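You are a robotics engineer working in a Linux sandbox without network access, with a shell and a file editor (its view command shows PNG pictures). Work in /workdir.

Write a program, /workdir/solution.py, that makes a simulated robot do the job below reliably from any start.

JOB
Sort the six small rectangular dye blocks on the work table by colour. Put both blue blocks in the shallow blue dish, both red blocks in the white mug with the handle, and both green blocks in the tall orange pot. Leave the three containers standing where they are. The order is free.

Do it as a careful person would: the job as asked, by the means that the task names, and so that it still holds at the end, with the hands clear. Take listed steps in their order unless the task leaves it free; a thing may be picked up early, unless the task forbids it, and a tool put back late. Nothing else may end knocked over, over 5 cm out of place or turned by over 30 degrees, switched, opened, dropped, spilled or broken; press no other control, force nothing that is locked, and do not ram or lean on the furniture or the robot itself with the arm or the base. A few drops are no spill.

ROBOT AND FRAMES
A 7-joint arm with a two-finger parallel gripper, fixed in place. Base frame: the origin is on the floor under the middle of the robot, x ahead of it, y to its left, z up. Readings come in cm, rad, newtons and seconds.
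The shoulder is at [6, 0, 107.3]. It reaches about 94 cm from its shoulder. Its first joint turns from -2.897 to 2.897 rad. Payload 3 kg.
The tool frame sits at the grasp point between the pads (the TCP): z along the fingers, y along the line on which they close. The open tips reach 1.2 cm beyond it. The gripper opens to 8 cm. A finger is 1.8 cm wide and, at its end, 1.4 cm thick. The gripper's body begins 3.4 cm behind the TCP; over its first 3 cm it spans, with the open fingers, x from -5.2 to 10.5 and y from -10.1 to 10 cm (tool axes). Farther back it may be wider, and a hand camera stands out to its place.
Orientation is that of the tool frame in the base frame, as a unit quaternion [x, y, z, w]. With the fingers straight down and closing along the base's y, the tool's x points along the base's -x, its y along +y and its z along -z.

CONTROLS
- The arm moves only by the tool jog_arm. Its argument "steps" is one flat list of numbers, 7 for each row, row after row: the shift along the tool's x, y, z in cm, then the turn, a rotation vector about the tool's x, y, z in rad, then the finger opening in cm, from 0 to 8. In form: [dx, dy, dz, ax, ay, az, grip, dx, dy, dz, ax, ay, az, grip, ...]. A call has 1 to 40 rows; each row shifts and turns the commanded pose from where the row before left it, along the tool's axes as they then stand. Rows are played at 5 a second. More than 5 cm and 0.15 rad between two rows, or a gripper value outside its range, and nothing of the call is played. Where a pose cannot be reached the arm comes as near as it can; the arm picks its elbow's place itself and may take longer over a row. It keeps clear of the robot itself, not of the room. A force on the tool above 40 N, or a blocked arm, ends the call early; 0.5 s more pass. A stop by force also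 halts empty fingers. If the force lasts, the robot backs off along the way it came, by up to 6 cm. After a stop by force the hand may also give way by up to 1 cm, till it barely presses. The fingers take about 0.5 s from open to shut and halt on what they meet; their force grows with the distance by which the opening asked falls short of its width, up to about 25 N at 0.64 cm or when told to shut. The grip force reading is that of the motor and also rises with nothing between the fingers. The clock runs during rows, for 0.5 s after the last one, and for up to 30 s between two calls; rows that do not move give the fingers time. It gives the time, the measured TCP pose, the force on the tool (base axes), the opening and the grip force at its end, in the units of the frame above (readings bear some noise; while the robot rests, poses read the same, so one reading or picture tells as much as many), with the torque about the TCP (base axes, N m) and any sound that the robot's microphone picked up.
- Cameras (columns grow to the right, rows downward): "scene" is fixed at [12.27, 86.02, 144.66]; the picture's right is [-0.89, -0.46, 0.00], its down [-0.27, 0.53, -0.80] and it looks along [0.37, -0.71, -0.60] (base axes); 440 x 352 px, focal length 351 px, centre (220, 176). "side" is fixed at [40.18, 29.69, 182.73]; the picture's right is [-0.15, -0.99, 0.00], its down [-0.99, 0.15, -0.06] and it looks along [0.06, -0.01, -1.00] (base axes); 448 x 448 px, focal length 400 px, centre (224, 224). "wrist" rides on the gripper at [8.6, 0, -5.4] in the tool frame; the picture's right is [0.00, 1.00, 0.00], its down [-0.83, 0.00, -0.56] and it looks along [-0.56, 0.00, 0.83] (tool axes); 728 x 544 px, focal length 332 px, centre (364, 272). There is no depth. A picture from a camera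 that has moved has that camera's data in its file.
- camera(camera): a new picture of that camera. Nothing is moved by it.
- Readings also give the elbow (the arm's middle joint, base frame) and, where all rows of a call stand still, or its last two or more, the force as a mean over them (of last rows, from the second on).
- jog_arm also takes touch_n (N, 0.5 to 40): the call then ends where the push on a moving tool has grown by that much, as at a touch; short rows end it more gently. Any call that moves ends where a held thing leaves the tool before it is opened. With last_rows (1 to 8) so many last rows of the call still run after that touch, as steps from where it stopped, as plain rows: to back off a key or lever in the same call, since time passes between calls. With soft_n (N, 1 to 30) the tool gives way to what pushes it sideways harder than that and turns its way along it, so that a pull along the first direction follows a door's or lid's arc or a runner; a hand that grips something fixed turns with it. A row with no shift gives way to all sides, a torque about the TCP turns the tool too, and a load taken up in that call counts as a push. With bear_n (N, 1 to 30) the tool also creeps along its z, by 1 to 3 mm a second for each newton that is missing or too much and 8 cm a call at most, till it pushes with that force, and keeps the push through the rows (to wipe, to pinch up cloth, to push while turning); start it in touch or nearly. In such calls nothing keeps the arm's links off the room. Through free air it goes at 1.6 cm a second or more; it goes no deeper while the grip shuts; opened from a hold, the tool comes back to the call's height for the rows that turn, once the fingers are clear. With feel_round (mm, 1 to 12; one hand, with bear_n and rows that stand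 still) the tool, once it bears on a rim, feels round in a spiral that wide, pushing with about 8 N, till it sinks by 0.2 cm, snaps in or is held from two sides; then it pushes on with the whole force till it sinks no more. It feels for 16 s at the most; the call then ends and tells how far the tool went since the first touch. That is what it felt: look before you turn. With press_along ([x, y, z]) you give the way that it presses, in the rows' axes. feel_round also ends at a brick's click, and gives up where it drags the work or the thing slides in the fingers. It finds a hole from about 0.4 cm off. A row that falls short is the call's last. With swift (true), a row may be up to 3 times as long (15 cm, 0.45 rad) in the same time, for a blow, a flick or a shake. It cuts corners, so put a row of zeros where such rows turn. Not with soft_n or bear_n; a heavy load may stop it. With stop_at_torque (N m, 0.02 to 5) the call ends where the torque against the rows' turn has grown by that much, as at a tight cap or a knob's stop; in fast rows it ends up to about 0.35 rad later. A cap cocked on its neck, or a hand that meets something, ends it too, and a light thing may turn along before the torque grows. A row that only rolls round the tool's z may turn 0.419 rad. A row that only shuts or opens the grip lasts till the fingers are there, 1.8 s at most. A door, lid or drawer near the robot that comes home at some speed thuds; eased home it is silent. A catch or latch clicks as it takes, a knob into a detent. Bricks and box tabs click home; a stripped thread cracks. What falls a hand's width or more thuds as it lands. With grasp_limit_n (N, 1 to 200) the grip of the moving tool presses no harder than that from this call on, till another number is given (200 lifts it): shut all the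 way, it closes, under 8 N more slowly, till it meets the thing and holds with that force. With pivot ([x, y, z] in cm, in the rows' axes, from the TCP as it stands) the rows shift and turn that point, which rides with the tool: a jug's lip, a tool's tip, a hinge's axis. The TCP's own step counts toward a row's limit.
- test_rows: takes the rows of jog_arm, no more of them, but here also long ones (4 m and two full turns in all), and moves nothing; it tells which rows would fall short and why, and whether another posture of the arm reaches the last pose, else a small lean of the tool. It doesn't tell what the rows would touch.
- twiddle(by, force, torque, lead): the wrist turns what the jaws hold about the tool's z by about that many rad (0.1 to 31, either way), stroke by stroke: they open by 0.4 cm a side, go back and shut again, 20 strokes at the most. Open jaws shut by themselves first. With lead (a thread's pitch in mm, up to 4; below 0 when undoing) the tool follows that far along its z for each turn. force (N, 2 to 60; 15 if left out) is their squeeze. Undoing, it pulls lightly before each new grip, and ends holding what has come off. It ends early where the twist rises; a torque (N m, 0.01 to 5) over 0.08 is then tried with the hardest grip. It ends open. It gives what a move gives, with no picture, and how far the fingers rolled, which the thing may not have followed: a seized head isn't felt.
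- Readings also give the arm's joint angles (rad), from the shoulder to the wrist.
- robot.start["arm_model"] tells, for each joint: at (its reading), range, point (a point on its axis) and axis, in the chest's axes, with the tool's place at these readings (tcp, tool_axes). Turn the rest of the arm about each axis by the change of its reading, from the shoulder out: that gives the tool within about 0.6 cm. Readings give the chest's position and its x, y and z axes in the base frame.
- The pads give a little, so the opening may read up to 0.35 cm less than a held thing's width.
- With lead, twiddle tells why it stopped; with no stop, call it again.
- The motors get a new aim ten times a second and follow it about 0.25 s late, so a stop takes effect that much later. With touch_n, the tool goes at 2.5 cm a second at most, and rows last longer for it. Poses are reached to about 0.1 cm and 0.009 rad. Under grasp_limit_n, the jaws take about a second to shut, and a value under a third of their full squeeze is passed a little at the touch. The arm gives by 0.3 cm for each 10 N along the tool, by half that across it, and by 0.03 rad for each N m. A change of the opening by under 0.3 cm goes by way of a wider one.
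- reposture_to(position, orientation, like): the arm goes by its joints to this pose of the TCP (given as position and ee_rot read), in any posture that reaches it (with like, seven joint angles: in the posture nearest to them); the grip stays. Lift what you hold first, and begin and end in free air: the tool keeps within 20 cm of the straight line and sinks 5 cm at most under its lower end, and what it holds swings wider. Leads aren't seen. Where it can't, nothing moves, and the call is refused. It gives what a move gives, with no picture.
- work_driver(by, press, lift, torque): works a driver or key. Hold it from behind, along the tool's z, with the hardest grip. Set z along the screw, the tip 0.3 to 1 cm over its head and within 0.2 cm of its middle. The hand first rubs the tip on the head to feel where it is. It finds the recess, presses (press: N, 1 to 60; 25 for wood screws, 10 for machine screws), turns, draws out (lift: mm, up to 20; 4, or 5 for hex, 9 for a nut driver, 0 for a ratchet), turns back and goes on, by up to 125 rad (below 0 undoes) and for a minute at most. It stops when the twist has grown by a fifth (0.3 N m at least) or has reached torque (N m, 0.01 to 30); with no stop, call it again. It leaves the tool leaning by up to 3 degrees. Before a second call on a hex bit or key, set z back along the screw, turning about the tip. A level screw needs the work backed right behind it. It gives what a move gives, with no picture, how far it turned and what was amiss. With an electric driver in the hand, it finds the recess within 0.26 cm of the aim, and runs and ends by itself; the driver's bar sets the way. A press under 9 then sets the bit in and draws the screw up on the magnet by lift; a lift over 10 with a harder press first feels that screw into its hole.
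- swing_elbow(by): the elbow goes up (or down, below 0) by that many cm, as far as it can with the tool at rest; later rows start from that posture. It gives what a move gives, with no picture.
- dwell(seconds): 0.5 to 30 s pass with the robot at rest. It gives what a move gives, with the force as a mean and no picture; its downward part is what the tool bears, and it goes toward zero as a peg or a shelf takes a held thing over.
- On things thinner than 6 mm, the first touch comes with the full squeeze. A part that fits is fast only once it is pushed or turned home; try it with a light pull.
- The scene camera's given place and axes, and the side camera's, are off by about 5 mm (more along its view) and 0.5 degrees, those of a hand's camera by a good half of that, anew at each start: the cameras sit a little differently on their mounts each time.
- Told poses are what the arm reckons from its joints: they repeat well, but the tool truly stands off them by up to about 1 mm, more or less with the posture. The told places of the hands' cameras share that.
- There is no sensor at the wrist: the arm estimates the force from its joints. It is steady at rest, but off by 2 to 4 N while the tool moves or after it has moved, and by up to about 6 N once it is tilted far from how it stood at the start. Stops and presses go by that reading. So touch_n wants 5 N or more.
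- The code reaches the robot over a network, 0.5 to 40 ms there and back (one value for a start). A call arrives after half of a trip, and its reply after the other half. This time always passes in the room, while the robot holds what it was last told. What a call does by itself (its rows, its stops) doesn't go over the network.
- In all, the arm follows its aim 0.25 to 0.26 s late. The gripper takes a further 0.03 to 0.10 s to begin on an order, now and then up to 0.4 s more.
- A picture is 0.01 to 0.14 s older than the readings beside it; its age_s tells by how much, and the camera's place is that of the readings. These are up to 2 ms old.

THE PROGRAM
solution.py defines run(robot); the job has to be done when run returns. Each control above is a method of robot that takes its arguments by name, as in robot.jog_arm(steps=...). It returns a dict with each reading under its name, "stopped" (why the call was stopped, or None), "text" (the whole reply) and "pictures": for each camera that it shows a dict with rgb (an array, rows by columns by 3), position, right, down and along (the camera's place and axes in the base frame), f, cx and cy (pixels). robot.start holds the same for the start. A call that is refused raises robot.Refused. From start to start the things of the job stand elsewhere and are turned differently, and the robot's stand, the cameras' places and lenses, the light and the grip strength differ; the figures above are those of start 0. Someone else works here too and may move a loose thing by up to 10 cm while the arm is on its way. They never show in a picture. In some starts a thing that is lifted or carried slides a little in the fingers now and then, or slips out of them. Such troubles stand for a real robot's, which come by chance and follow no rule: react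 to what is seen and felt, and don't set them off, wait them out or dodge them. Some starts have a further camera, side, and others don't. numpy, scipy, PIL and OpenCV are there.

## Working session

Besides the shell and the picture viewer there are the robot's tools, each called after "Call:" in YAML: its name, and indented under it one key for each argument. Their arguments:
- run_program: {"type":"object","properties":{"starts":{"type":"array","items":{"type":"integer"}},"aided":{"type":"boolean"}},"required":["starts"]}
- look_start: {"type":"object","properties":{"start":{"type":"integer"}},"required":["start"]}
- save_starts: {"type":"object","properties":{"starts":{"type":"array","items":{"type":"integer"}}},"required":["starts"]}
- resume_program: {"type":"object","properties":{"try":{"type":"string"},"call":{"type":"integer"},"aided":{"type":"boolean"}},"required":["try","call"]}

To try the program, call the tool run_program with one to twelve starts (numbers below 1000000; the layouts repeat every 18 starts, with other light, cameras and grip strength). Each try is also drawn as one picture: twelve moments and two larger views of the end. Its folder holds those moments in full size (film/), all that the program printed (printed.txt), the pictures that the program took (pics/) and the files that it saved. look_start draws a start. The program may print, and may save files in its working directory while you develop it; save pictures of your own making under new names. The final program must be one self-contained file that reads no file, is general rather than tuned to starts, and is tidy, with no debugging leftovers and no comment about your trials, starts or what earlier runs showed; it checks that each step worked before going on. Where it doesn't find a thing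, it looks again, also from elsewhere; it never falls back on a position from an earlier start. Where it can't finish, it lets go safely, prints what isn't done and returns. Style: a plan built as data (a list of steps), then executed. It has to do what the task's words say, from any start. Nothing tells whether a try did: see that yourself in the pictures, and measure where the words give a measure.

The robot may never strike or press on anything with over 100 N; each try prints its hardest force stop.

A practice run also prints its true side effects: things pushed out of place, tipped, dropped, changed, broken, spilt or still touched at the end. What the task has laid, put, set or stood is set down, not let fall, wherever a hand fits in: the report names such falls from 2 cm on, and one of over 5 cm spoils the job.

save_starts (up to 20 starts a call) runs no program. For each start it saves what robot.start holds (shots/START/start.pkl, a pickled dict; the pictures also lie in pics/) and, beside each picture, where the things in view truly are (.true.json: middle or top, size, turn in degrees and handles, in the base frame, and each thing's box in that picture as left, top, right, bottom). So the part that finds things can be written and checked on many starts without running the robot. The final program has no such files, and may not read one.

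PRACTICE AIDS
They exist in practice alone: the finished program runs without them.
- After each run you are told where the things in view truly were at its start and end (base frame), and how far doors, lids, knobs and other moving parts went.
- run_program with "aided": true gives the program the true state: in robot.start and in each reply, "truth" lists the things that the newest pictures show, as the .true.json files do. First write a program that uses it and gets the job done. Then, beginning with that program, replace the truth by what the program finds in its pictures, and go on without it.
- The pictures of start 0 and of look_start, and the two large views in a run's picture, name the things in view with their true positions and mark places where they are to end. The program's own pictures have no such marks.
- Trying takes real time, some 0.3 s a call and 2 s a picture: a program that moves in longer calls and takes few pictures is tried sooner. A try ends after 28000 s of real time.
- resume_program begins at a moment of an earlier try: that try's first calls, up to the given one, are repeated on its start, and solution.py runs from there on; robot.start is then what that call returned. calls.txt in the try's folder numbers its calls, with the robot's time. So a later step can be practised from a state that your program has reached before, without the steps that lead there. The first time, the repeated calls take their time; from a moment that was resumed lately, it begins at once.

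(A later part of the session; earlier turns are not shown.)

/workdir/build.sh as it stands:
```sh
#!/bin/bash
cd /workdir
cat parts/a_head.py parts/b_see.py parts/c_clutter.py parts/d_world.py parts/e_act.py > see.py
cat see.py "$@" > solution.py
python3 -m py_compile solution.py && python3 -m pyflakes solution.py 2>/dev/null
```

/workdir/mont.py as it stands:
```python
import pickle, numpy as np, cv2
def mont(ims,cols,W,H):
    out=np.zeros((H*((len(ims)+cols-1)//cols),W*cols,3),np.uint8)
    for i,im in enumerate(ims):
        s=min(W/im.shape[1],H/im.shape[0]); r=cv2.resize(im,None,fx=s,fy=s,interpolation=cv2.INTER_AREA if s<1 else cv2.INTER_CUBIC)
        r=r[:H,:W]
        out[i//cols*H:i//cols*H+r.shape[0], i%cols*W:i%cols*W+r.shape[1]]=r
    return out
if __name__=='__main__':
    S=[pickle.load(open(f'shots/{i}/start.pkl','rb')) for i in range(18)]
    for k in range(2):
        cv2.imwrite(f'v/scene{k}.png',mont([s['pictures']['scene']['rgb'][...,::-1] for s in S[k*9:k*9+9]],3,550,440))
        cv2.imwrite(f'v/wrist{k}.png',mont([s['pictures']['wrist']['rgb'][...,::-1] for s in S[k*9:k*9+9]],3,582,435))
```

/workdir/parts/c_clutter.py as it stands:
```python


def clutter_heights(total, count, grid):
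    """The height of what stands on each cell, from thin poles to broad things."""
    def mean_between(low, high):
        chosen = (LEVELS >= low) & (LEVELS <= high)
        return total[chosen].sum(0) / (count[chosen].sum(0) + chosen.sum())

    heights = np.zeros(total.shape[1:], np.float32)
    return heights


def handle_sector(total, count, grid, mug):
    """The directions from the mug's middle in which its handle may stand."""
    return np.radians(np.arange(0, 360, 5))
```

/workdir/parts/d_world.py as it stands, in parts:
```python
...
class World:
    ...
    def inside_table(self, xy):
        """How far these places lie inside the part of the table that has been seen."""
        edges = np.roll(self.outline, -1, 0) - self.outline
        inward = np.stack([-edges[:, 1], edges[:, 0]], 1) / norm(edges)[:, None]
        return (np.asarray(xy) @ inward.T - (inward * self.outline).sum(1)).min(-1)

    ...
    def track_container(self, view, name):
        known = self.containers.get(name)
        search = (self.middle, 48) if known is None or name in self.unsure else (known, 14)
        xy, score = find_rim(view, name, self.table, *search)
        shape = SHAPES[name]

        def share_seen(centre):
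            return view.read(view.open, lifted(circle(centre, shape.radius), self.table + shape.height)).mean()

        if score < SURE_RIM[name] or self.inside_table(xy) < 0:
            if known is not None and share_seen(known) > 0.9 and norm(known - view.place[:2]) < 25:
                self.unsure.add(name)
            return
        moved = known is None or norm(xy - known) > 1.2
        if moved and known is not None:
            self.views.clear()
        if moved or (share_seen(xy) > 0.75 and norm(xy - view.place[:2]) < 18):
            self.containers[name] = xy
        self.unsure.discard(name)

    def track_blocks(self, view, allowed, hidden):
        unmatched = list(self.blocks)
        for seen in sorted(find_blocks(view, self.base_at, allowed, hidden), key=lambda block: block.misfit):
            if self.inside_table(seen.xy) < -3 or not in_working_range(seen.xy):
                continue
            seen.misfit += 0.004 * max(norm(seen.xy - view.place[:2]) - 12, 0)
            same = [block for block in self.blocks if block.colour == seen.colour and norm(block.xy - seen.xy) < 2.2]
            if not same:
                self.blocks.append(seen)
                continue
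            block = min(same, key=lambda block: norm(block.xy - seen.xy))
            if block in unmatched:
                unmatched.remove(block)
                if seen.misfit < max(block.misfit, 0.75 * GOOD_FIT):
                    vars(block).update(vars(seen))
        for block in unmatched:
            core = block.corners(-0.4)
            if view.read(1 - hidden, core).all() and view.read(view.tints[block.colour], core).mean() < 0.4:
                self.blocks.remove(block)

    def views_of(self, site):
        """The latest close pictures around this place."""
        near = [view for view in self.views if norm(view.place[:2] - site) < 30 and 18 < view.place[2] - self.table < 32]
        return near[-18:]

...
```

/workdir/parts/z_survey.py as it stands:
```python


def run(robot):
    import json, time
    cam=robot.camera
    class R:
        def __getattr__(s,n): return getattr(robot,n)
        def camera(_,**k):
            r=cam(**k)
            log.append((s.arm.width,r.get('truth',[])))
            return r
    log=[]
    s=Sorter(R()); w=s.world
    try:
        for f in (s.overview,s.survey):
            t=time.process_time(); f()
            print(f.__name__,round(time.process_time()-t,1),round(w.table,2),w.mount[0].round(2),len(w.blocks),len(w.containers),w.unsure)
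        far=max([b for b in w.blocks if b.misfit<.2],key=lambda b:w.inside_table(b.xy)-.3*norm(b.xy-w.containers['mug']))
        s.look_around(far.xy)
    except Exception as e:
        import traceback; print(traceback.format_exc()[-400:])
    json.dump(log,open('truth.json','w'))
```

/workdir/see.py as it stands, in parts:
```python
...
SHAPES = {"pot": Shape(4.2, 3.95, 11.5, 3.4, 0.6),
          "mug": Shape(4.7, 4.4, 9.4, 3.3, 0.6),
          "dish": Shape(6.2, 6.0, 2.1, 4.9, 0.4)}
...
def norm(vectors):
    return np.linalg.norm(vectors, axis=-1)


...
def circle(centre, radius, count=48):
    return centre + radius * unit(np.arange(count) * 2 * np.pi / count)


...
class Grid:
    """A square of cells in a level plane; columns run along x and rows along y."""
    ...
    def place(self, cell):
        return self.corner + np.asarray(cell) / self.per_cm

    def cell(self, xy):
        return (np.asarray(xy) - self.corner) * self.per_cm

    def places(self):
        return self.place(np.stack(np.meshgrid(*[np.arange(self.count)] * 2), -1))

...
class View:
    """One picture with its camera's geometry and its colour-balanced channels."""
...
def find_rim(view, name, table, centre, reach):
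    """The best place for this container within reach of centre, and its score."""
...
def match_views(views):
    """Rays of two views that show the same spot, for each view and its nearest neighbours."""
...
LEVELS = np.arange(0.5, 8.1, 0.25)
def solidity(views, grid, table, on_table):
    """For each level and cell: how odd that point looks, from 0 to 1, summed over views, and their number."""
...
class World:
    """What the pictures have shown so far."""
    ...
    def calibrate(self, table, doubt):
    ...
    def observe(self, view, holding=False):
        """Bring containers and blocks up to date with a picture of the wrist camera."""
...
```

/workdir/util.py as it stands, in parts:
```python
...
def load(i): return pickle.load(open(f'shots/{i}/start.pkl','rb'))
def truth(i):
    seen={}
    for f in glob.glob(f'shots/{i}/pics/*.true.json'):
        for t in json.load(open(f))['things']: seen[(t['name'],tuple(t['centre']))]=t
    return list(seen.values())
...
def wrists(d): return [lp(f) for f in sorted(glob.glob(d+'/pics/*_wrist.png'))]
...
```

Call:
run_program:
  starts: [0,1,2,4,5,8,10,13,15,17]
  aided: true

```text
start 0: the program ran to its end; ended at 81 s after 50 calls; force stops 0; side effects: none; picture: runs/008_start0/film.png
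truly, at the start (base frame, cm): dye block middle [36.9, 44.6, 76.6], turned 27.0 degrees; white mug middle [50.0, 49.6, 80.7], turned -31.0 degrees; dye block middle [64.3, 24.1, 76.6], turned -142.0 degrees; dye block middle [45.7, 34.9, 76.6], turned -118.0 degrees; wax cube dish middle [70.0, 34.7, 77.1], turned -45.0 degrees; dye block middle [74.7, 23.6, 76.6], turned 131.0 degrees; dye block middle [59.4, 40.2, 76.6], turned -6.0 degrees; tool pot middle [80.2, 10.5, 81.8], turned 104.0 degrees; dye block middle [34.7, 49.9, 76.6], turned -45.0 degrees
truly, at the end (base frame, cm): dye block middle [36.9, 44.6, 76.6], turned 27.0 degrees; white mug middle [50.0, 49.6, 80.7], turned -31.0 degrees; dye block middle [64.3, 24.1, 76.6], turned -142.0 degrees; dye block middle [45.7, 34.9, 76.6], turned -118.0 degrees; wax cube dish middle [70.0, 34.7, 77.1], turned -45.0 degrees; dye block middle [74.7, 23.6, 76.6], turned 131.0 degrees; dye block middle [59.4, 40.2, 76.6], turned -6.0 degrees; tool pot middle [80.2, 10.5, 81.8], turned 104.0 degrees; dye block middle [34.7, 49.9, 76.6], turned -45.0 degrees; tabbed wick middle [62.9, 55.3, 79.0], turned -45.0 degrees; tabbed wick middle [63.7, 59.6, 79.0], turned -45.0 degrees; tabbed wick middle [62.8, 61.9, 79.0], turned -45.0 degrees; wick centring bar middle [69.6, 61.2, 76.1], turned -40.0 degrees; tabbed wick middle [58.9, 60.6, 79.0], turned -45.0 degrees; wick centring bar middle [71.7, 63.3, 76.1], turned -49.0 degrees; fluted tart mould middle [56.2, 66.1, 77.0], turned -45.0 degrees
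truly, parts that move: stain remover spray trigger turns from 0 (shut) to 20 (open) degrees: -0 at the start, -0 to -0 on the way, -0 at the end
overview 4.4 75.69 [-0.05 -0.21 -0.07] 6 3 set()
survey 5.5 75.77 [ 0.05 -0.28 -0.16] 6 3 set()

start 1: the program ran to its end; ended at 67 s after 44 calls; force stops 0; side effects: none; picture: runs/008_start1/film.png
truly, at the start (base frame, cm): dye block middle [39.9, 48.8, 76.6], turned 115.0 degrees; white mug middle [56.3, 41.6, 80.7], turned -73.0 degrees; dye block middle [63.9, 16.8, 76.6], turned 141.0 degrees; dye block middle [38.4, 34.2, 76.6], turned 1.0 degrees; wax cube dish middle [69.0, 26.3, 77.1], turned -58.0 degrees; dye block middle [65.6, 10.0, 76.6], turned -165.0 degrees; dye block middle [51.4, 22.4, 76.6], turned -2.0 degrees; tool pot middle [78.8, 15.0, 81.8], turned 95.0 degrees; dye block middle [31.5, 44.6, 76.6], turned -79.0 degrees
truly, at the end (base frame, cm): dye block middle [39.9, 48.8, 76.6], turned 115.0 degrees; white mug middle [56.3, 41.6, 80.7], turned -73.0 degrees; dye block middle [63.9, 16.8, 76.6], turned 141.0 degrees; dye block middle [38.4, 34.2, 76.6], turned 1.0 degrees; wax cube dish middle [69.0, 26.3, 77.1], turned -58.0 degrees; dye block middle [65.6, 10.0, 76.6], turned -165.0 degrees; dye block middle [51.4, 22.4, 76.6], turned -2.0 degrees; tool pot middle [78.8, 15.0, 81.8], turned 95.0 degrees; dye block middle [31.5, 44.6, 76.6], turned -79.0 degrees; tabbed wick middle [55.4, 57.1, 79.0], turned -45.0 degrees; fluted tart mould middle [52.7, 62.6, 77.0], turned -45.0 degrees; fluted tart mould middle [47.0, 68.2, 77.0], turned -45.0 degrees; tabbed wick middle [59.3, 58.3, 79.0], turned -45.0 degrees; tabbed wick middle [60.2, 56.1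, 79.0], turned -45.0 degrees; tabbed wick middle [59.4, 51.8, 79.0], turned -45.0 degrees; wick centring bar middle [66.1, 57.6, 76.1], turned -40.0 degrees
overview 2.8 75.71 [-0.23  0.21 -0.01] 6 3 set()
survey 4.9 75.88 [-0.14  0.27 -0.15] 6 3 set()

start 2: the program ran to its end; ended at 65 s after 44 calls; force stops 0; side effects: none; picture: runs/008_start2/film.png
truly, at the start (base frame, cm): dye block middle [47.1, 2.4, 76.6], turned -90.0 degrees; white mug middle [62.7, 6.7, 80.7], turned 42.0 degrees; dye block middle [52.6, -31.2, 76.6], turned 57.0 degrees; dye block middle [48.3, -9.6, 76.6], turned 25.0 degrees; wax cube dish middle [64.0, -20.0, 77.1], turned -90.0 degrees; dye block middle [54.6, -43.8, 76.6], turned 75.0 degrees; dye block middle [51.0, -15.0, 76.6], turned -90.0 degrees; tool pot middle [65.9, -36.5, 81.8], turned -63.0 degrees; dye block middle [47.6, 8.5, 76.6], turned -107.0 degrees
truly, at the end (base frame, cm): dye block middle [47.1, 2.4, 76.6], turned -90.0 degrees; white mug middle [62.7, 6.7, 80.7], turned 42.0 degrees; dye block middle [52.6, -31.2, 76.6], turned 57.0 degrees; dye block middle [48.3, -9.6, 76.6], turned 25.0 degrees; wax cube dish middle [64.0, -20.0, 77.1], turned -90.0 degrees; dye block middle [54.6, -43.8, 76.6], turned 75.0 degrees; dye block middle [51.0, -15.0, 76.6], turned -90.0 degrees; tool pot middle [65.9, -36.5, 81.8], turned -63.0 degrees; dye block middle [47.6, 8.5, 76.6], turned -107.0 degrees; tabbed wick middle [73.6, -0.4, 79.0], turned -90.0 degrees; paper towel middle [84.0, -29.4, 76.0], its own corners [[74.7, -17.8, 76.0], [72.4, -38.7, 76.0], [93.3, -40.9, 76.0], [95.6, -20.1, 76.0]], 100% lying open; tabbed wick middle [77.2, 2.1, 79.0], turned -90.0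 degrees; tabbed wick middle [74.5, 6.2, 79.0], turned -90.0 degrees; wick centring bar middle [82.5, -1.0, 76.1], turned -85.0 degrees; tabbed wick middle [78.2, 4.3, 79.0], turned -90.0 degrees; wick centring bar middle [85.5, -1.0, 76.1], turned -94.0 degrees
overview 2.7 75.57 [-0.23 -0.06 -0.01] 6 3 set()
survey 4.9 75.84 [-0.15 -0.12 -0.34] 6 3 set()

start 4: the program ran to its end; ended at 75 s after 46 calls; force stops 0; side effects: none; picture: runs/008_start4/film.png
truly, at the start (base frame, cm): dye block middle [39.7, 42.6, 76.6], turned -41.0 degrees; white mug middle [47.8, 46.1, 80.7], turned -39.0 degrees; dye block middle [55.9, 16.6, 76.6], turned -58.0 degrees; dye block middle [44.1, 31.3, 76.6], turned -63.0 degrees; wax cube dish middle [66.5, 30.4, 77.1], turned -35.0 degrees; dye block middle [68.7, 5.5, 76.6], turned 97.0 degrees; dye block middle [51.8, 30.5, 76.6], turned 18.0 degrees; tool pot middle [79.8, 15.8, 81.8], turned -39.0 degrees; dye block middle [38.4, 55.4, 76.6], turned -83.0 degrees
truly, at the end (base frame, cm): dye block middle [39.7, 42.6, 76.6], turned -41.0 degrees; white mug middle [47.8, 46.1, 80.7], turned -39.0 degrees; dye block middle [55.9, 16.6, 76.6], turned -58.0 degrees; dye block middle [44.1, 31.3, 76.6], turned -63.0 degrees; wax cube dish middle [66.5, 30.4, 77.1], turned -35.0 degrees; dye block middle [68.7, 5.5, 76.6], turned 97.0 degrees; dye block middle [51.8, 30.5, 76.6], turned 18.0 degrees; tool pot middle [79.8, 15.8, 81.8], turned -39.0 degrees; dye block middle [38.4, 55.4, 76.6], turned -83.0 degrees; fluted tart mould middle [49.1, 66.1, 77.0], turned -45.0 degrees; tabbed wick middle [51.8, 60.6, 79.0], turned -45.0 degrees; fluted tart mould middle [43.5, 71.8, 77.0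], turned -45.0 degrees; tabbed wick middle [55.8, 61.9, 79.0], turned -45.0 degrees; tabbed wick middle [56.6, 59.6, 79.0], turned -45.0 degrees; tabbed wick middle [55.8, 55.3, 79.0], turned -45.0 degrees; tin lid middle [53.4, 79.6, 76.6], turned -45.0 degrees
truly, parts that move: stain remover spray trigger turns from 0 (shut) to 20 (open) degrees: -0 at the start, -0 to -0 on the way, -0 at the end
overview 4.6 76.12 [ 0.1  -0.03  0.06] 6 3 set()
survey 4.6 75.97 [ 0.18 -0.1   0.19] 6 3 set()

start 5: the program ran to its end; ended at 57 s after 40 calls; force stops 0; side effects: none; picture: runs/008_start5/film.png
truly, at the start (base frame, cm): dye block middle [34.3, 39.9, 76.6], turned -31.0 degrees; white mug middle [42.2, 47.7, 80.7], turned -134.0 degrees; dye block middle [63.1, 19.9, 76.6], turned 74.0 degrees; dye block middle [51.4, 40.0, 76.6], turned 151.0 degrees; wax cube dish middle [59.1, 32.4, 77.1], turned 149.0 degrees; dye block middle [69.6, 4.9, 76.6], turned -101.0 degrees; dye block middle [54.0, 20.1, 76.6], turned -124.0 degrees; tool pot middle [72.1, 23.8, 81.8], turned -50.0 degrees; dye block middle [23.8, 42.4, 76.6], turned -90.0 degrees; tabbed wick middle [52.3, 51.8, 79.0], turned -45.0 degrees; tabbed wick middle [48.3, 57.1, 79.0], turned -45.0 degrees; tabbed wick middle [53.1, 56.1, 79.0], turned -45.0 degrees
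truly, at the end (base frame, cm): dye block middle [34.3, 39.9, 76.6], turned -31.0 degrees; white mug middle [42.2, 47.7, 80.7], turned -134.0 degrees; dye block middle [63.1, 19.9, 76.6], turned 74.0 degrees; dye block middle [51.4, 40.0, 76.6], turned 151.0 degrees; wax cube dish middle [59.1, 32.4, 77.1], turned 149.0 degrees; dye block middle [69.6, 4.9, 76.6], turned -101.0 degrees; dye block middle [54.0, 20.1, 76.6], turned -124.0 degrees; tool pot middle [72.1, 23.8, 81.8], turned -50.0 degrees; dye block middle [23.8, 42.4, 76.6], turned -90.0 degrees; tabbed wick middle [52.3, 51.8, 79.0], turned -45.0 degrees; tabbed wick middle [53.1, 56.1, 79.0], turned -45.0 degrees; wick centring bar middle [59.0, 57.7, 76.1], turned -40.0 degrees; tabbed wick middle [52.2, 58.4, 79.0], turned -45.0 degrees; wick centring bar middle [61.1, 59.8, 76.1], turned -49.0 degrees; tabbed wick middle [48.3, 57.1, 79.0], turned -45.0 degrees; gift box lid middle [67.1, 65.8, 78.2], turned -41.0 degrees
overview 1.2 76.46 [-0.28  0.2   0.07] 6 3 set()
survey 4.6 75.92 [-0.14  0.03  0.63] 6 3 set()

start 8: the program ran to its end; ended at 68 s after 42 calls; force stops 0; side effects: none; picture: runs/008_start8/film.png
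truly, at the start (base frame, cm): dye block middle [40.5, 44.9, 76.6], turned 13.0 degrees; white mug middle [50.3, 47.3, 80.7], turned -45.0 degrees; dye block middle [53.9, 23.1, 76.6], turned -17.0 degrees; dye block middle [39.7, 38.2, 76.6], turned 121.0 degrees; wax cube dish middle [60.7, 33.9, 77.1], turned 47.0 degrees; dye block middle [59.7, 16.0, 76.6], turned 16.0 degrees; dye block middle [42.1, 30.1, 76.6], turned 36.0 degrees; tool pot middle [76.1, 21.3, 81.8], turned -91.0 degrees; dye block middle [43.6, 53.8, 76.6], turned -24.0 degrees
truly, at the end (base frame, cm): dye block middle [40.5, 44.9, 76.6], turned 13.0 degrees; white mug middle [51.7, 42.2, 80.7], turned -46.0 degrees; dye block middle [53.9, 23.1, 76.6], turned -17.0 degrees; dye block middle [39.7, 38.2, 76.6], turned 121.0 degrees; wax cube dish middle [60.7, 33.9, 77.1], turned 47.0 degrees; dye block middle [59.7, 16.0, 76.6], turned 16.0 degrees; dye block middle [42.1, 30.1, 76.6], turned 36.0 degrees; tool pot middle [76.1, 21.3, 81.8], turned -91.0 degrees; dye block middle [43.6, 53.8, 76.6], turned -24.0 degrees; tabbed wick middle [51.8, 60.6, 79.0], turned -45.0 degrees; tabbed wick middle [55.8, 61.9, 79.0], turned -45.0 degrees; fluted tart mould middle [49.1, 66.1, 77.0], turned -45.0 degrees; tabbed wick middle [56.6, 59.6, 79.0], turned -45.0 degrees; tabbed wick middle [55.8, 55.3, 79.0], turned -45.0 degrees; fluted tart mould middle [43.5, 71.8, 77.0], turned -45.0 degrees; wick centring bar middle [62.6, 61.2, 76.1], turned -40.0 degrees
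overview 4.8 76.03 [-0.2   0.02  0.01] 6 3 set()
survey 4.2 75.91 [-0.23 -0.04  0.11] 6 3 set()

start 10: the program ran to its end; ended at 66 s after 42 calls; force stops 0; side effects: none; picture: runs/008_start10/film.png
truly, at the start (base frame, cm): dye block middle [50.7, -5.7, 76.6], turned -52.0 degrees; white mug middle [61.4, 4.8, 80.7], turned -57.0 degrees; dye block middle [58.3, -36.2, 76.6], turned 64.0 degrees; dye block middle [52.3, -12.4, 76.6], turned -68.0 degrees; wax cube dish middle [64.0, -25.0, 77.1], turned -90.0 degrees; dye block middle [46.7, -37.8, 76.6], turned 73.0 degrees; dye block middle [48.1, -24.0, 76.6], turned -175.0 degrees; tool pot middle [54.9, -48.6, 81.8], turned -127.0 degrees; dye block middle [48.6, 5.0, 76.6], turned 5.0 degrees
truly, at the end (base frame, cm): dye block middle [50.7, -5.7, 76.6], turned -52.0 degrees; white mug middle [61.4, 4.8, 80.7], turned -57.0 degrees; dye block middle [58.3, -36.2, 76.6], turned 64.0 degrees; dye block middle [52.3, -12.4, 76.6], turned -68.0 degrees; wax cube dish middle [64.0, -25.0, 77.1], turned -90.0 degrees; dye block middle [46.7, -37.8, 76.6], turned 73.0 degrees; dye block middle [48.1, -24.0, 76.6], turned -175.0 degrees; tool pot middle [54.9, -48.6, 81.8], turned -127.0 degrees; dye block middle [48.6, 5.0, 76.6], turned 5.0 degrees; tabbed wick middle [73.6, -5.4, 79.0], turned -90.0 degrees; tabbed wick middle [77.2, -2.9, 79.0], turned -90.0 degrees; tabbed wick middle [74.5, 1.2, 79.0], turned -90.0 degrees; tabbed wick middle [78.2, -0.7, 79.0], turned -90.0 degrees; wick centring bar middle [82.5, -6.0, 76.1], turned -85.0 degrees; wick centring bar middle [85.5, -6.0, 76.1], turned -94.0 degrees; fluted tart mould middle [76.5, 7.0, 77.0],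 turned -90.0 degrees
overview 4.5 76.35 [-0.03  0.17  0.09] 6 2 set()
survey 4.7 76.12 [-0.07  0.1   0.3 ] 6 2 set()

start 13: the program ran to its end; ended at 74 s after 46 calls; force stops 0; side effects: none; picture: runs/008_start13/film.png
truly, at the start (base frame, cm): dye block middle [46.1, 57.6, 76.6], turned -142.0 degrees; white mug middle [42.8, 45.8, 80.7], turned 148.0 degrees; dye block middle [55.0, 23.9, 76.6], turned 157.0 degrees; dye block middle [37.7, 37.6, 76.6], turned -23.0 degrees; wax cube dish middle [59.7, 34.3, 77.1], turned -133.0 degrees; dye block middle [60.9, 15.7, 76.6], turned 83.0 degrees; dye block middle [46.5, 29.6, 76.6], turned 88.0 degrees; tool pot middle [78.7, 15.7, 81.8], turned 52.0 degrees; dye block middle [28.6, 50.4, 76.6], turned -135.0 degrees
truly, at the end (base frame, cm): dye block middle [46.1, 57.6, 76.6], turned -142.0 degrees; white mug middle [42.8, 45.8, 80.7], turned 148.0 degrees; dye block middle [55.0, 23.9, 76.6], turned 157.0 degrees; dye block middle [37.7, 37.6, 76.6], turned -23.0 degrees; wax cube dish middle [59.7, 34.3, 77.1], turned -133.0 degrees; dye block middle [60.9, 15.7, 76.6], turned 83.0 degrees; dye block middle [46.5, 29.6, 76.6], turned 88.0 degrees; tool pot middle [78.7, 15.7, 81.8], turned 52.0 degrees; dye block middle [28.6, 50.4, 76.6], turned -135.0 degrees; tabbed wick middle [51.8, 60.6, 79.0], turned -45.0 degrees; tabbed wick middle [55.8, 61.9, 79.0], turned -45.0 degrees; fluted tart mould middle [49.1, 66.1, 77.0], turned -45.0 degrees; tabbed wick middle [56.6, 59.6, 79.0], turned -45.0 degrees; tabbed wick middle [55.8, 55.3, 79.0], turned -45.0 degrees; fluted tart mould middle [43.5, 71.8, 77.0], turned -45.0 degrees; wick centring bar middle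 [62.6, 61.2, 76.1], turned -40.0 degrees
overview 4.6 75.82 [ 0.19 -0.12 -0.05] 6 2 set()
survey 5.7 75.9 [ 0.12 -0.04 -0.04] 6 3 set()

start 15: the program ran to its end; ended at 70 s after 44 calls; force stops 0; side effects: none; picture: runs/008_start15/film.png
truly, at the start (base frame, cm): dye block middle [72.0, 6.6, 76.6], turned 177.0 degrees; white mug middle [69.0, -2.2, 80.7], turned -90.0 degrees; dye block middle [59.4, -24.7, 76.6], turned -155.0 degrees; dye block middle [61.0, 2.7, 76.6], turned -164.0 degrees; wax cube dish middle [69.0, -20.0, 77.1], turned -90.0 degrees; dye block middle [60.8, -31.4, 76.6], turned -81.0 degrees; dye block middle [54.6, -11.3, 76.6], turned 81.0 degrees; tool pot middle [52.5, -44.7, 81.8], turned 119.0 degrees; dye block middle [62.5, 10.5, 76.6], turned -68.0 degrees
truly, at the end (base frame, cm): dye block middle [72.0, 6.6, 76.6], turned 177.0 degrees; white mug middle [69.0, -2.2, 80.7], turned -90.0 degrees; dye block middle [59.4, -24.7, 76.6], turned -155.0 degrees; dye block middle [61.0, 2.7, 76.6], turned -164.0 degrees; wax cube dish middle [69.0, -20.0, 77.1], turned -90.0 degrees; dye block middle [60.8, -31.4, 76.6], turned -81.0 degrees; dye block middle [54.6, -11.3, 76.6], turned 81.0 degrees; tool pot middle [52.5, -44.7, 81.8], turned 119.0 degrees; dye block middle [62.5, 10.5, 76.6], turned -68.0 degrees; tabbed wick middle [79.5, 6.2, 79.0], turned -90.0 degrees; tabbed wick middle [83.2, 4.3, 79.0], turned -90.0 degrees; tabbed wick middle [82.2, 2.1, 79.0], turned -90.0 degrees; fluted tart mould middle [81.5, 12.0, 77.0], turned -90.0 degrees; tabbed wick middle [78.6, -0.4, 79.0], turned -90.0 degrees; wick centring bar middle [87.5, -1.0, 76.1], turned -85.0 degrees; wick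 centring bar middle [90.5, -1.0, 76.1], turned -94.0 degrees
overview 2.7 75.55 [-0.08  0.16  0.03] 6 3 set()
survey 4.7 75.86 [-0.05  0.28 -0.23] 6 3 set()

start 17: the program ran to its end; ended at 67 s after 44 calls; force stops 0; side effects: none; picture: runs/008_start17/film.png
truly, at the start (base frame, cm): dye block middle [46.0, 56.1, 76.6], turned -124.0 degrees; white mug middle [58.5, 47.7, 80.7], turned 43.0 degrees; dye block middle [68.2, 26.0, 76.6], turned 4.0 degrees; dye block middle [40.2, 36.8, 76.6], turned -73.0 degrees; wax cube dish middle [62.9, 34.6, 77.1], turned -45.0 degrees; dye block middle [65.0, 10.3, 76.6], turned -16.0 degrees; dye block middle [46.9, 26.0, 76.6], turned 158.0 degrees; tool pot middle [75.2, 11.6, 81.8], turned -137.0 degrees; dye block middle [36.6, 50.3, 76.6], turned 133.0 degrees
truly, at the end (base frame, cm): dye block middle [46.0, 56.1, 76.6], turned -124.0 degrees; white mug middle [58.5, 47.7, 80.7], turned 43.0 degrees; dye block middle [68.2, 26.0, 76.6], turned 4.0 degrees; dye block middle [40.2, 36.8, 76.6], turned -73.0 degrees; wax cube dish middle [62.9, 34.6, 77.1], turned -45.0 degrees; dye block middle [65.0, 10.3, 76.6], turned -16.0 degrees; dye block middle [46.9, 26.0, 76.6], turned 158.0 degrees; tool pot middle [75.2, 11.6, 81.8], turned -137.0 degrees; dye block middle [36.6, 50.3, 76.6], turned 133.0 degrees; paper towel middle [83.7, 42.2, 76.0], its own corners [[68.9, 43.8, 76.0], [82.1, 27.4, 76.0], [98.5, 40.6, 76.0], [85.3, 56.9, 76.0]], 100% lying open; bamboo skewer middle [96.3, 53.5, 87.0], turned -105.0 degrees; pink flower candle middle [96.9, 53.9, 79.8], turned -105.0 degrees; silicone flower mould middle [96.7, 54.0, 79.6], turned -105.0 degrees; broken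 cork trivet middle [94.8, 51.9, 76.3], turned -105.0 degrees; silicone mat middle [107.9, 36.9, 76.1], turned -105.0 degrees; tabbed wick middle [55.9, 55.3, 79.0], turned -45.0 degrees
overview 2.6 76.03 [ 0.03 -0.02 -0.02] 6 3 set()
survey 4.6 76.0 [-0.04  0.04  0.05] 6 3 set()
```

View /workdir/runs/007_start3/film.png

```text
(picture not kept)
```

```bash
cd /workdir && mv runs/007_start3 runs/008_start3 && ls runs/008_start10/pics | head -50 | tr '\n' ' ' && cat runs/008_start10/pics/00[1-3]*_wrist.json | head -c 900; cat > replay.py <<'EOF'
import json,glob,numpy as np,importlib
from util import *
import see
from see import *
R8=[0,1,2,3,4,5,8,10,13,15,17]
def views_of_run(d):
    ps=wrists(d)
    log=json.load(open(d+'/truth.json'))
    ps=ps[len(ps)-len(log):]
    return [View(p,l[0]) for p,l in zip(ps,log)],[l[1] for l in log],ps
def alltruth(ts):
    out={}
    for T in ts:
        for t in T:
            if t['name'] in('white mug','tool pot','wax cube dish'): out[t['name']]=t
            else: out[(t['name'],tuple(np.round(t['centre'],0)))]=t
    return list(out.values())
def world_of(d,upto=None):
    vs,ts,ps=views_of_run(d)
    w=World()
    high=[v for v in vs if v.place[2]>108]
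    rest=[v for v in vs if v.place[2]<=108]
    sweep,around=rest[:-5],rest[-5:]
    T=alltruth(ts)
    w.middle=np.mean([t['centre'][:2] for t in T if t['name']=='dye block'],0)
    w.matches=match_views(high); w.calibrate(75,15)
    for v in high: w.observe(v)
    w.matches=match_views(high+sweep); w.calibrate(w.table,3)
    for v in sweep: w.observe(v)
    return w,high,sweep,around,T,ts
EOF
cat > t1.py <<'EOF'
from replay import *
vs,ts,ps=views_of_run('runs/008_start10')
print([v.place.round(0).tolist() for v in vs])
cv2.imwrite('v/a.png',mont([p['rgb'][...,::-1] for p in ps],5,364,272))
w,high,sweep,around,T,ts=world_of('runs/008_start10')
print(w.containers,w.outline.round(0).tolist())
for v in high+sweep:
    print([ (n,np.round(find_rim(v,n,w.table,w.middle,48)[0],1).tolist(),round(find_rim(v,n,w.table,w.middle,48)[1],2)) for n in SHAPES])
EOF
python3 t1.py
```

```text
000_scene.json 000_scene.png 000_side.json 000_side.png 000_wrist.json 000_wrist.png 002_wrist.json 002_wrist.png 005_wrist.json 005_wrist.png 007_wrist.json 007_wrist.png 010_wrist.json 010_wrist.png 012_wrist.json 012_wrist.png 015_wrist.json 015_wrist.png 018_wrist.json 018_wrist.png 020_wrist.json 020_wrist.png 022_wrist.json 022_wrist.png 025_wrist.json 025_wrist.png 027_wrist.json 027_wrist.png 030_wrist.json 030_wrist.png 032_wrist.json 032_wrist.png 034_wrist.json 034_wrist.png 037_wrist.json 037_wrist.png 039_wrist.json 039_wrist.png 042_wrist.json 042_wrist.png 044_wrist.json 044_wrist.png 047_wrist.json 047_wrist.png 049_wrist.json 049_wrist.png 052_wrist.json 052_wrist.png {"position": [48.55, -1.83, 113.94], "right": [0.5361, 0.8441, 0.0032], "down": [0.8072, -0.5139, 0.2904], "along": [0.2467, -0.1531, -0.9569], "f": 332.5, "cx": 364.0, "cy": 272.0, "age_s": 0.043}[[49.0, -2.0, 114.0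], [45.0, -16.0, 114.0], [37.0, -29.0, 114.0], [24.0, -39.0, 115.0], [46.0, 15.0, 115.0], [37.0, 29.0, 115.0], [48.0, -44.0, 101.0], [48.0, -31.0, 101.0], [48.0, -19.0, 101.0], [48.0, -7.0, 101.0], [48.0, 6.0, 101.0], [64.0, 12.0, 101.0], [63.0, -1.0, 101.0], [63.0, -13.0, 101.0], [63.0, -26.0, 101.0], [63.0, -38.0, 101.0], [52.0, -1.0, 101.0], [43.0, -6.0, 101.0], [41.0, -13.0, 101.0], [46.0, -22.0, 101.0], [59.0, -21.0, 101.0]]
{'mug': array([60.83333333,  5.53333333]), 'dish': array([ 63.98333333, -25.06666667])} [[89.0, -23.0], [87.0, -7.0], [86.0, -6.0], [60.0, 50.0], [58.0, 49.0], [47.0, 37.0], [44.0, 33.0], [43.0, 13.0], [42.0, -6.0], [42.0, -14.0], [42.0, -29.0], [42.0, -40.0], [43.0, -43.0], [43.0, -45.0], [46.0, -47.0], [64.0, -48.0], [82.0, -45.0]]
[('pot', [54.4, -35.5], 0.27), ('mug', [61.0, 5.7], 0.66), ('dish', [64.0, -25.0], 0.74)]
[('pot', [54.9, -48.8], 0.64), ('mug', [61.0, 5.8], 0.61), ('dish', [64.0, -25.1], 0.84)]
[('pot', [49.6, -44.5], 0.35), ('mug', [57.3, -1.6], 0.33), ('dish', [64.0, -25.1], 0.84)]
[('pot', [55.0, -48.8], 0.91), ('mug', [26.2, -10.4], 0.26), ('dish', [63.9, -25.1], 0.72)]
[('pot', [82.3, -0.7], 0.02), ('mug', [61.0, 5.7], 0.65), ('dish', [64.0, -24.9], 0.63)]
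[('pot', [-7.8, -77.1], 0.0), ('mug', [61.0, 5.6], 0.64), ('dish', [63.2, -22.5], 0.19)]
[('pot', [54.9, -48.7], 0.94), ('mug', [39.9, -28.9], 0.3), ('dish', [64.0, -25.1], 0.88)]
[('pot', [50.5, -42.5], 0.27), ('mug', [40.1, -18.5], 0.36), ('dish', [64.0, -25.1], 0.9)]
[('pot', [-7.8, -77.1], 0.0), ('mug', [40.1, -16.8], 0.31), ('dish', [64.0, -25.1], 0.81)]
[('pot', [69.9, -4.0], 0.0), ('mug', [60.9, 5.9], 0.5), ('dish', [64.0, -24.4], 0.31)]
[('pot', [-7.8, -77.1], 0.0), ('mug', [60.9, 5.7], 0.58), ('dish', [-11.8, -81.1], -0.0)]
[('pot', [81.8, 4.0], 0.01), ('mug', [60.8, 5.5], 0.69), ('dish', [64.0, -25.0], 0.27)]
[('pot', [79.9, -2.7], 0.01), ('mug', [60.8, 5.6], 0.41), ('dish', [64.0, -25.1], 0.8)]
[('pot', [56.6, -32.5], 0.01), ('mug', [73.8, -28.3], 0.24), ('dish', [64.0, -25.1], 0.85)]
[('pot', [84.1, -33.1], 0.12), ('mug', [74.2, -28.9], 0.24), ('dish', [64.0, -25.1], 0.85)]
[('pot', [54.7, -48.7], 0.95), ('mug', [73.5, -60.6], 0.28), ('dish', [48.9, -41.0], 0.01)]
```

View /workdir/v/a.png

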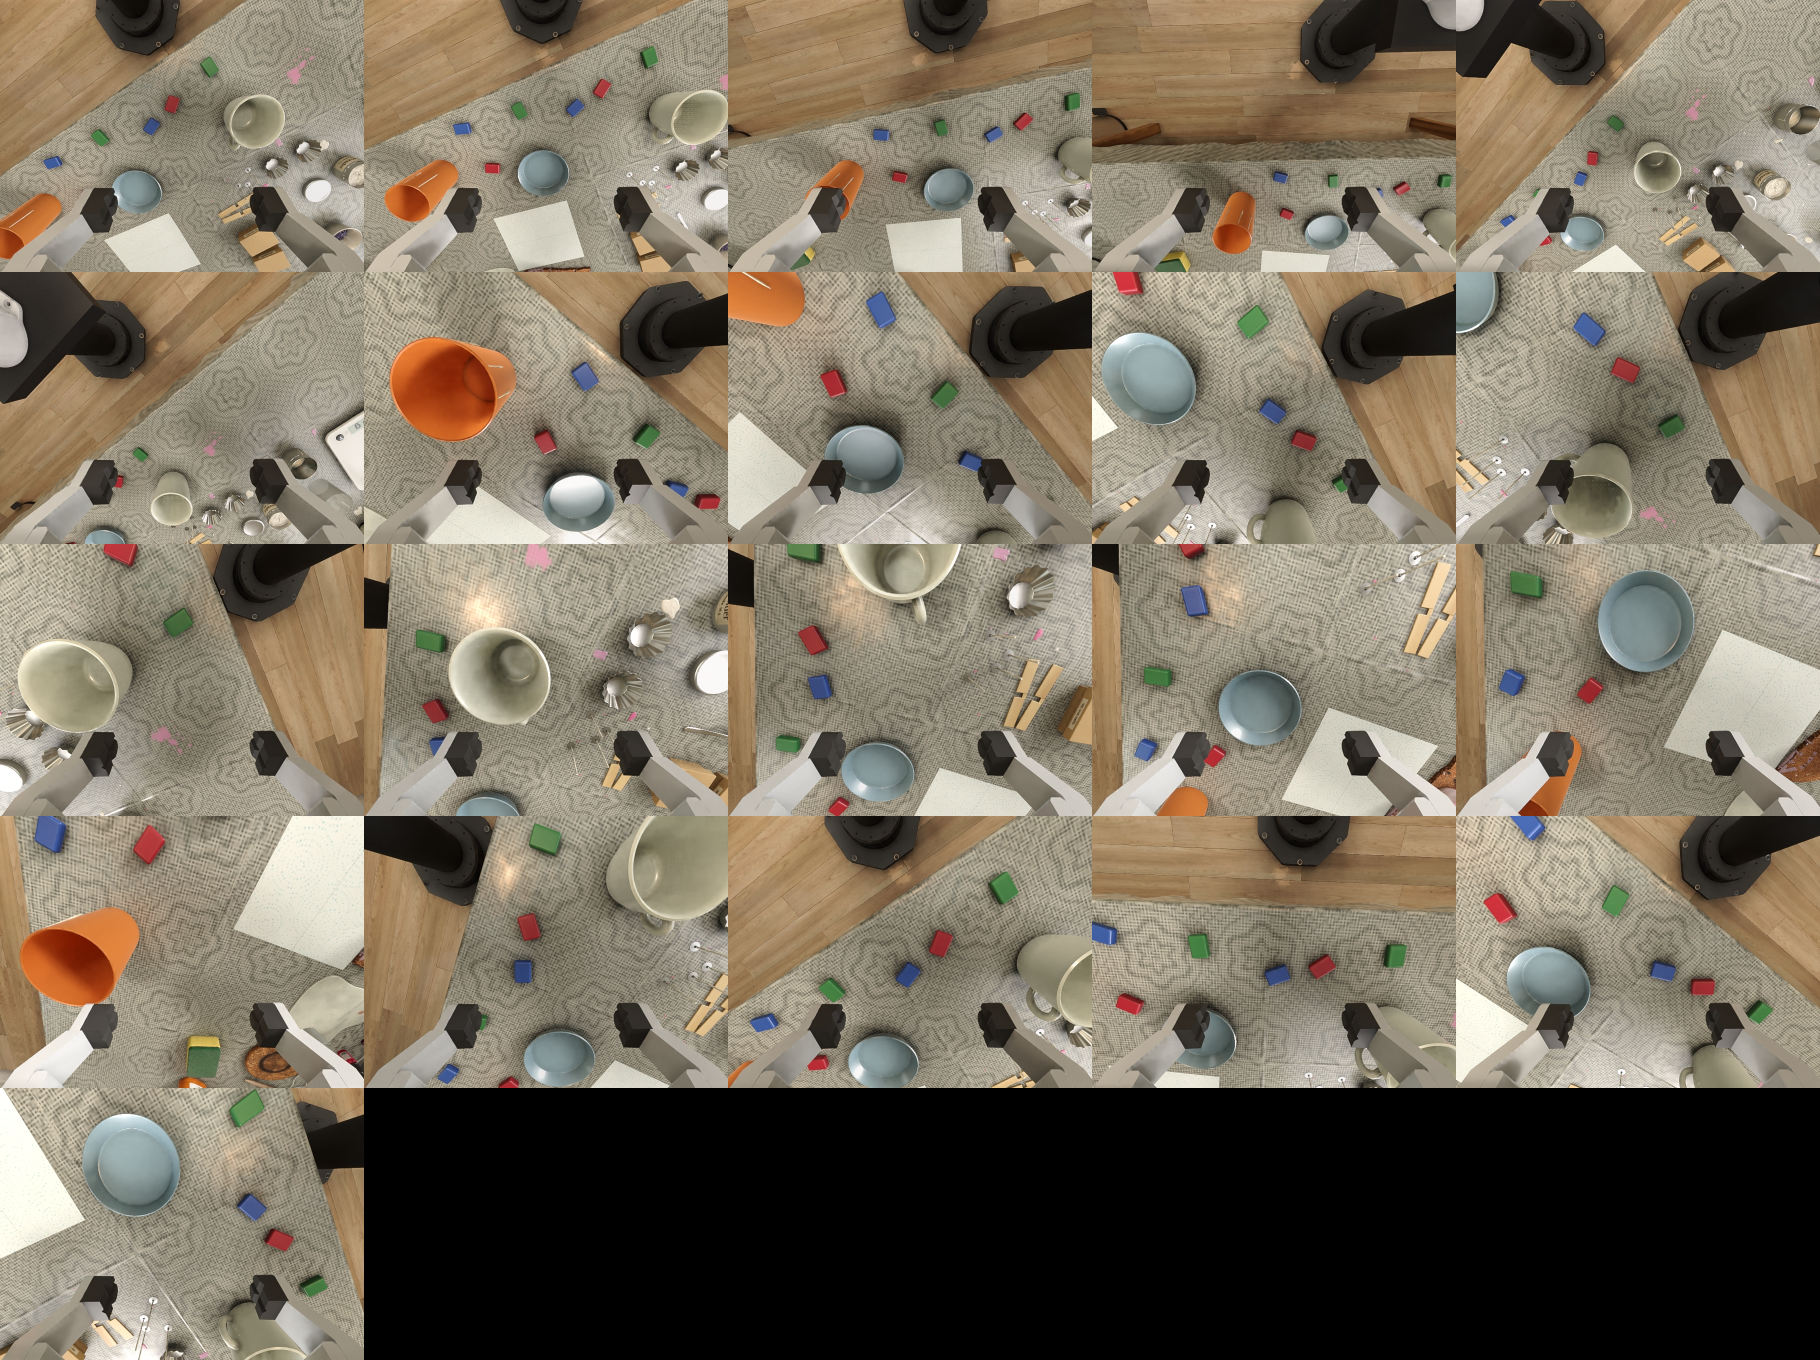

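```bash
cd /workdir && sed -i 's/if score < SURE_RIM\[name\] or self.inside_table(xy) < 0:/if score < SURE_RIM[name] or self.inside_table(xy) < -12:/; s/if self.inside_table(seen.xy) < -3 or not/if self.inside_table(seen.xy) < -8 or not/' parts/d_world.py && ./build.sh parts/z_survey.py; cat > t2.py <<'EOF'
from replay import *
import pickle
out={}
for i in R8:
    w,high,sweep,around,T,ts=world_of(f'runs/008_start{i}')
    wicks=np.array([t['centre'][:2] for t in T if t['name']=='tabbed wick'])
    b=min(w.blocks,key=lambda b:norm(wicks-b.xy).min())
    site=b.xy
    res=[]
    for extra in ([],around):
        for v in extra: w.observe(v)
        fine=Grid(site,20,10)
        total,count=solidity(w.views_of(site),fine,w.table,w.inside_table(fine.places())>0.7)
        res.append((total.astype(np.float16),count.astype(np.float16),len(w.views_of(site))))
    out[i]=dict(site=site,res=res,T=T,cont=dict(w.containers),blocks=[b.xy for b in w.blocks])
    print(i,site.round(1),[r[2] for r in res],round(norm(wicks-site).min(),1),{k:v.round(1).tolist() for k,v in w.containers.items()})
pickle.dump(out,open('sol8.pkl','wb'))
EOF
time python3 t2.py
cat > t3.py <<'EOF'
from replay import *
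import pickle,sys
D=pickle.load(open('sol8.pkl','rb'))
ims=[]
for i in map(int,sys.argv[1:]):
    d=D[i]; g=Grid(d['site'],20,10)
    for total,count,n in d['res'][1:]:
        total,count=total.astype(np.float32),count.astype(np.float32)
        for lo,hi in ((0.5,1.25),(1.5,2.25),(2.5,4),(4.25,5.75),(6,8)):
            c=(LEVELS>=lo)&(LEVELS<=hi)
            m=total[c].sum(0)/(count[c].sum(0)+c.sum())
            im=cv2.applyColorMap(np.uint8(np.clip(m/0.8,0,1)*255),cv2.COLORMAP_TURBO)
            for t in d['T']:
                p=tuple(np.int32(g.cell(t['centre'][:2])))
                cv2.circle(im,p,int(max(t['size'][:2])*5) if t['name']!='tabbed wick' else 8,(255,255,255),1)
            ims.append(im)
cv2.imwrite('v/a.png',mont(ims,5,380,380))
EOF
python3 t3.py 3 13 15 17
```

```text
0 [59.4 40.2] [11, 16] 15.5 {'mug': [49.2, 50.4], 'dish': [70.1, 34.7], 'pot': [80.3, 10.4]}
1 [39.9 48.8] [7, 12] 17.6 {'mug': [56.2, 42.9], 'dish': [69.0, 26.3], 'pot': [78.8, 14.9]}
2 [47.1  2.4] [8, 13] 26.6 {'mug': [61.9, 5.8], 'dish': [64.0, -20.0], 'pot': [65.9, -36.5]}
3 [47.1 64.9] [6, 11] 8.4 {'mug': [53.1, 51.6], 'pot': [81.9, 21.1], 'dish': [66.4, 38.3]}
4 [38.3 55.4] [6, 11] 14.5 {'mug': [46.9, 46.7], 'dish': [66.4, 30.4], 'pot': [79.8, 15.9]}
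5 [51.4 40. ] [9, 14] 11.8 {'mug': [43.0, 48.5], 'dish': [59.1, 32.5], 'pot': [72.2, 23.7]}
8 [43.6 53.9] [2, 7] 10.6 {'mug': [50.9, 42.9], 'dish': [60.8, 33.8], 'pot': [76.3, 21.2]}
10 [ 52.3 -12.4] [9, 14] 22.4 {'mug': [60.8, 5.5], 'dish': [64.0, -25.1], 'pot': [54.9, -48.7]}
13 [46.1 57.6] [7, 12] 6.4 {'mug': [43.7, 45.0], 'dish': [59.8, 34.2], 'pot': [78.8, 15.5]}
15 [72.   6.5] [7, 12] 7.5 {'mug': [68.8, -1.0], 'dish': [69.0, -20.1], 'pot': [52.5, -44.8]}
17 [46.  56.1] [7, 8] 7.3 {'mug': [57.7, 46.8], 'dish': [63.0, 34.7], 'pot': [75.3, 11.6]}
real	1m9.752s
user	1m30.515s
sys	0m2.602s
Traceback (most recent call last):
  File "/workdir/t3.py", line 15, in <module>
    cv2.circle(im,p,int(max(t['size'][:2])*5) if t['name']!='tabbed wick' else 8,(255,255,255),1)
                            ~^^^^^^^^
KeyError: 'size'
```

View /workdir/v/a.png

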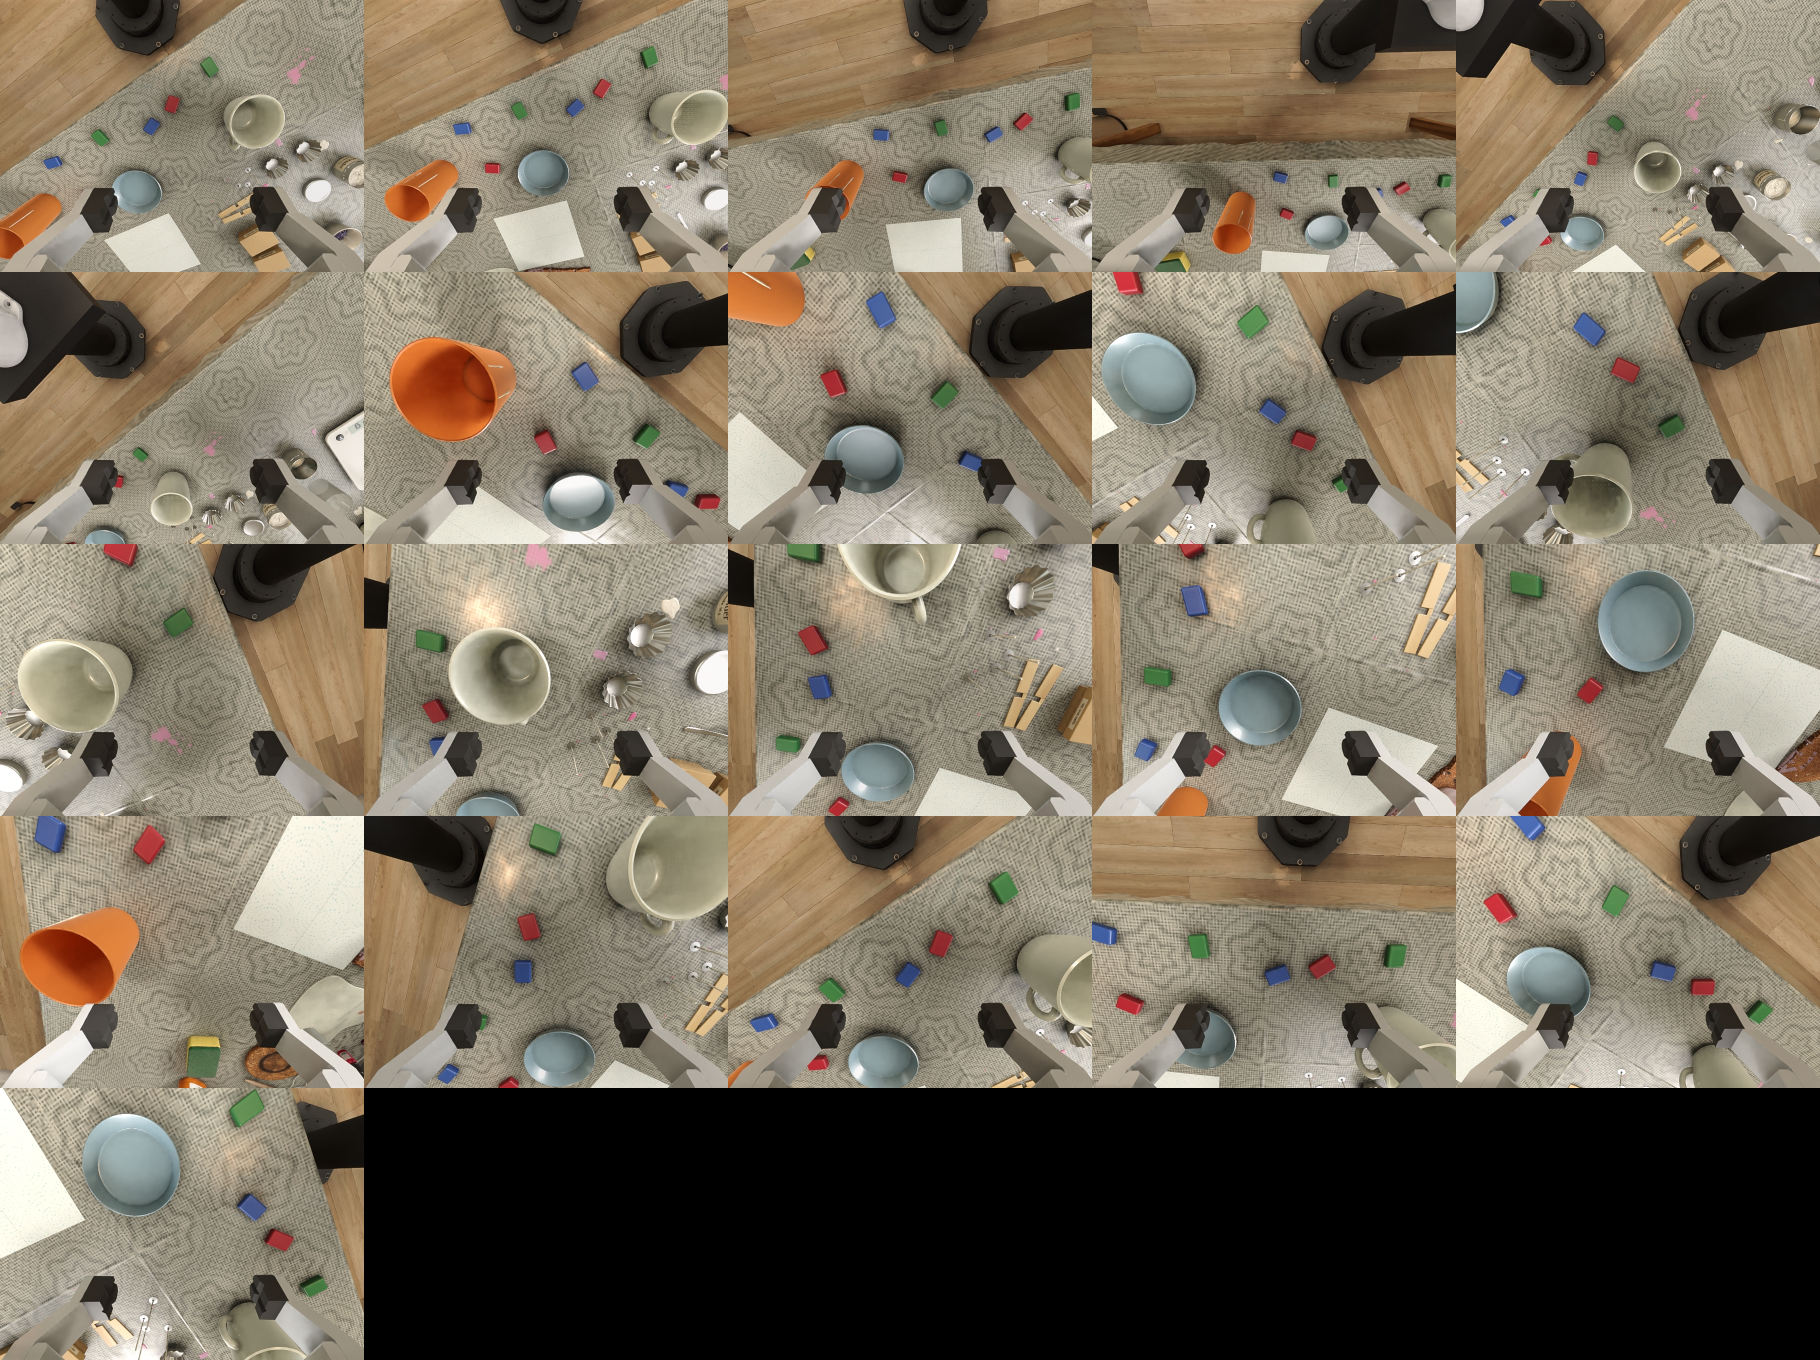

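```bash
cd /workdir && python3 -c "
import pickle
D=pickle.load(open('sol8.pkl','rb'))
print(D[3]['T'][0]); print([t for t in D[3]['T'] if t['name']=='tabbed wick'][0])"
sed -i "s/int(max(t\['size'\]\[:2\])\*5) if t\['name'\]!='tabbed wick' else 8/{'tabbed wick':8,'fluted tart mould':30,'dye block':17}.get(t['name'],3)/" t3.py && python3 t3.py 3 13 15 17 && cp v/a.png v/b.png
```

```text
{'name': 'dye block', 'centre': [39.1, 49.6, 76.6], 'size': [3.5, 2.5, 1.2], 'yaw': 175.0, 'tilt': 0, 'foot_top_z': [76.0, 77.2]}
{'name': 'tabbed wick', 'centre': [59.4, 58.8, 79.0], 'size': [1.5, 1.5, 6.0], 'yaw': -45.0, 'tilt': 0, 'foot_top_z': [76.0, 82.0]}
```

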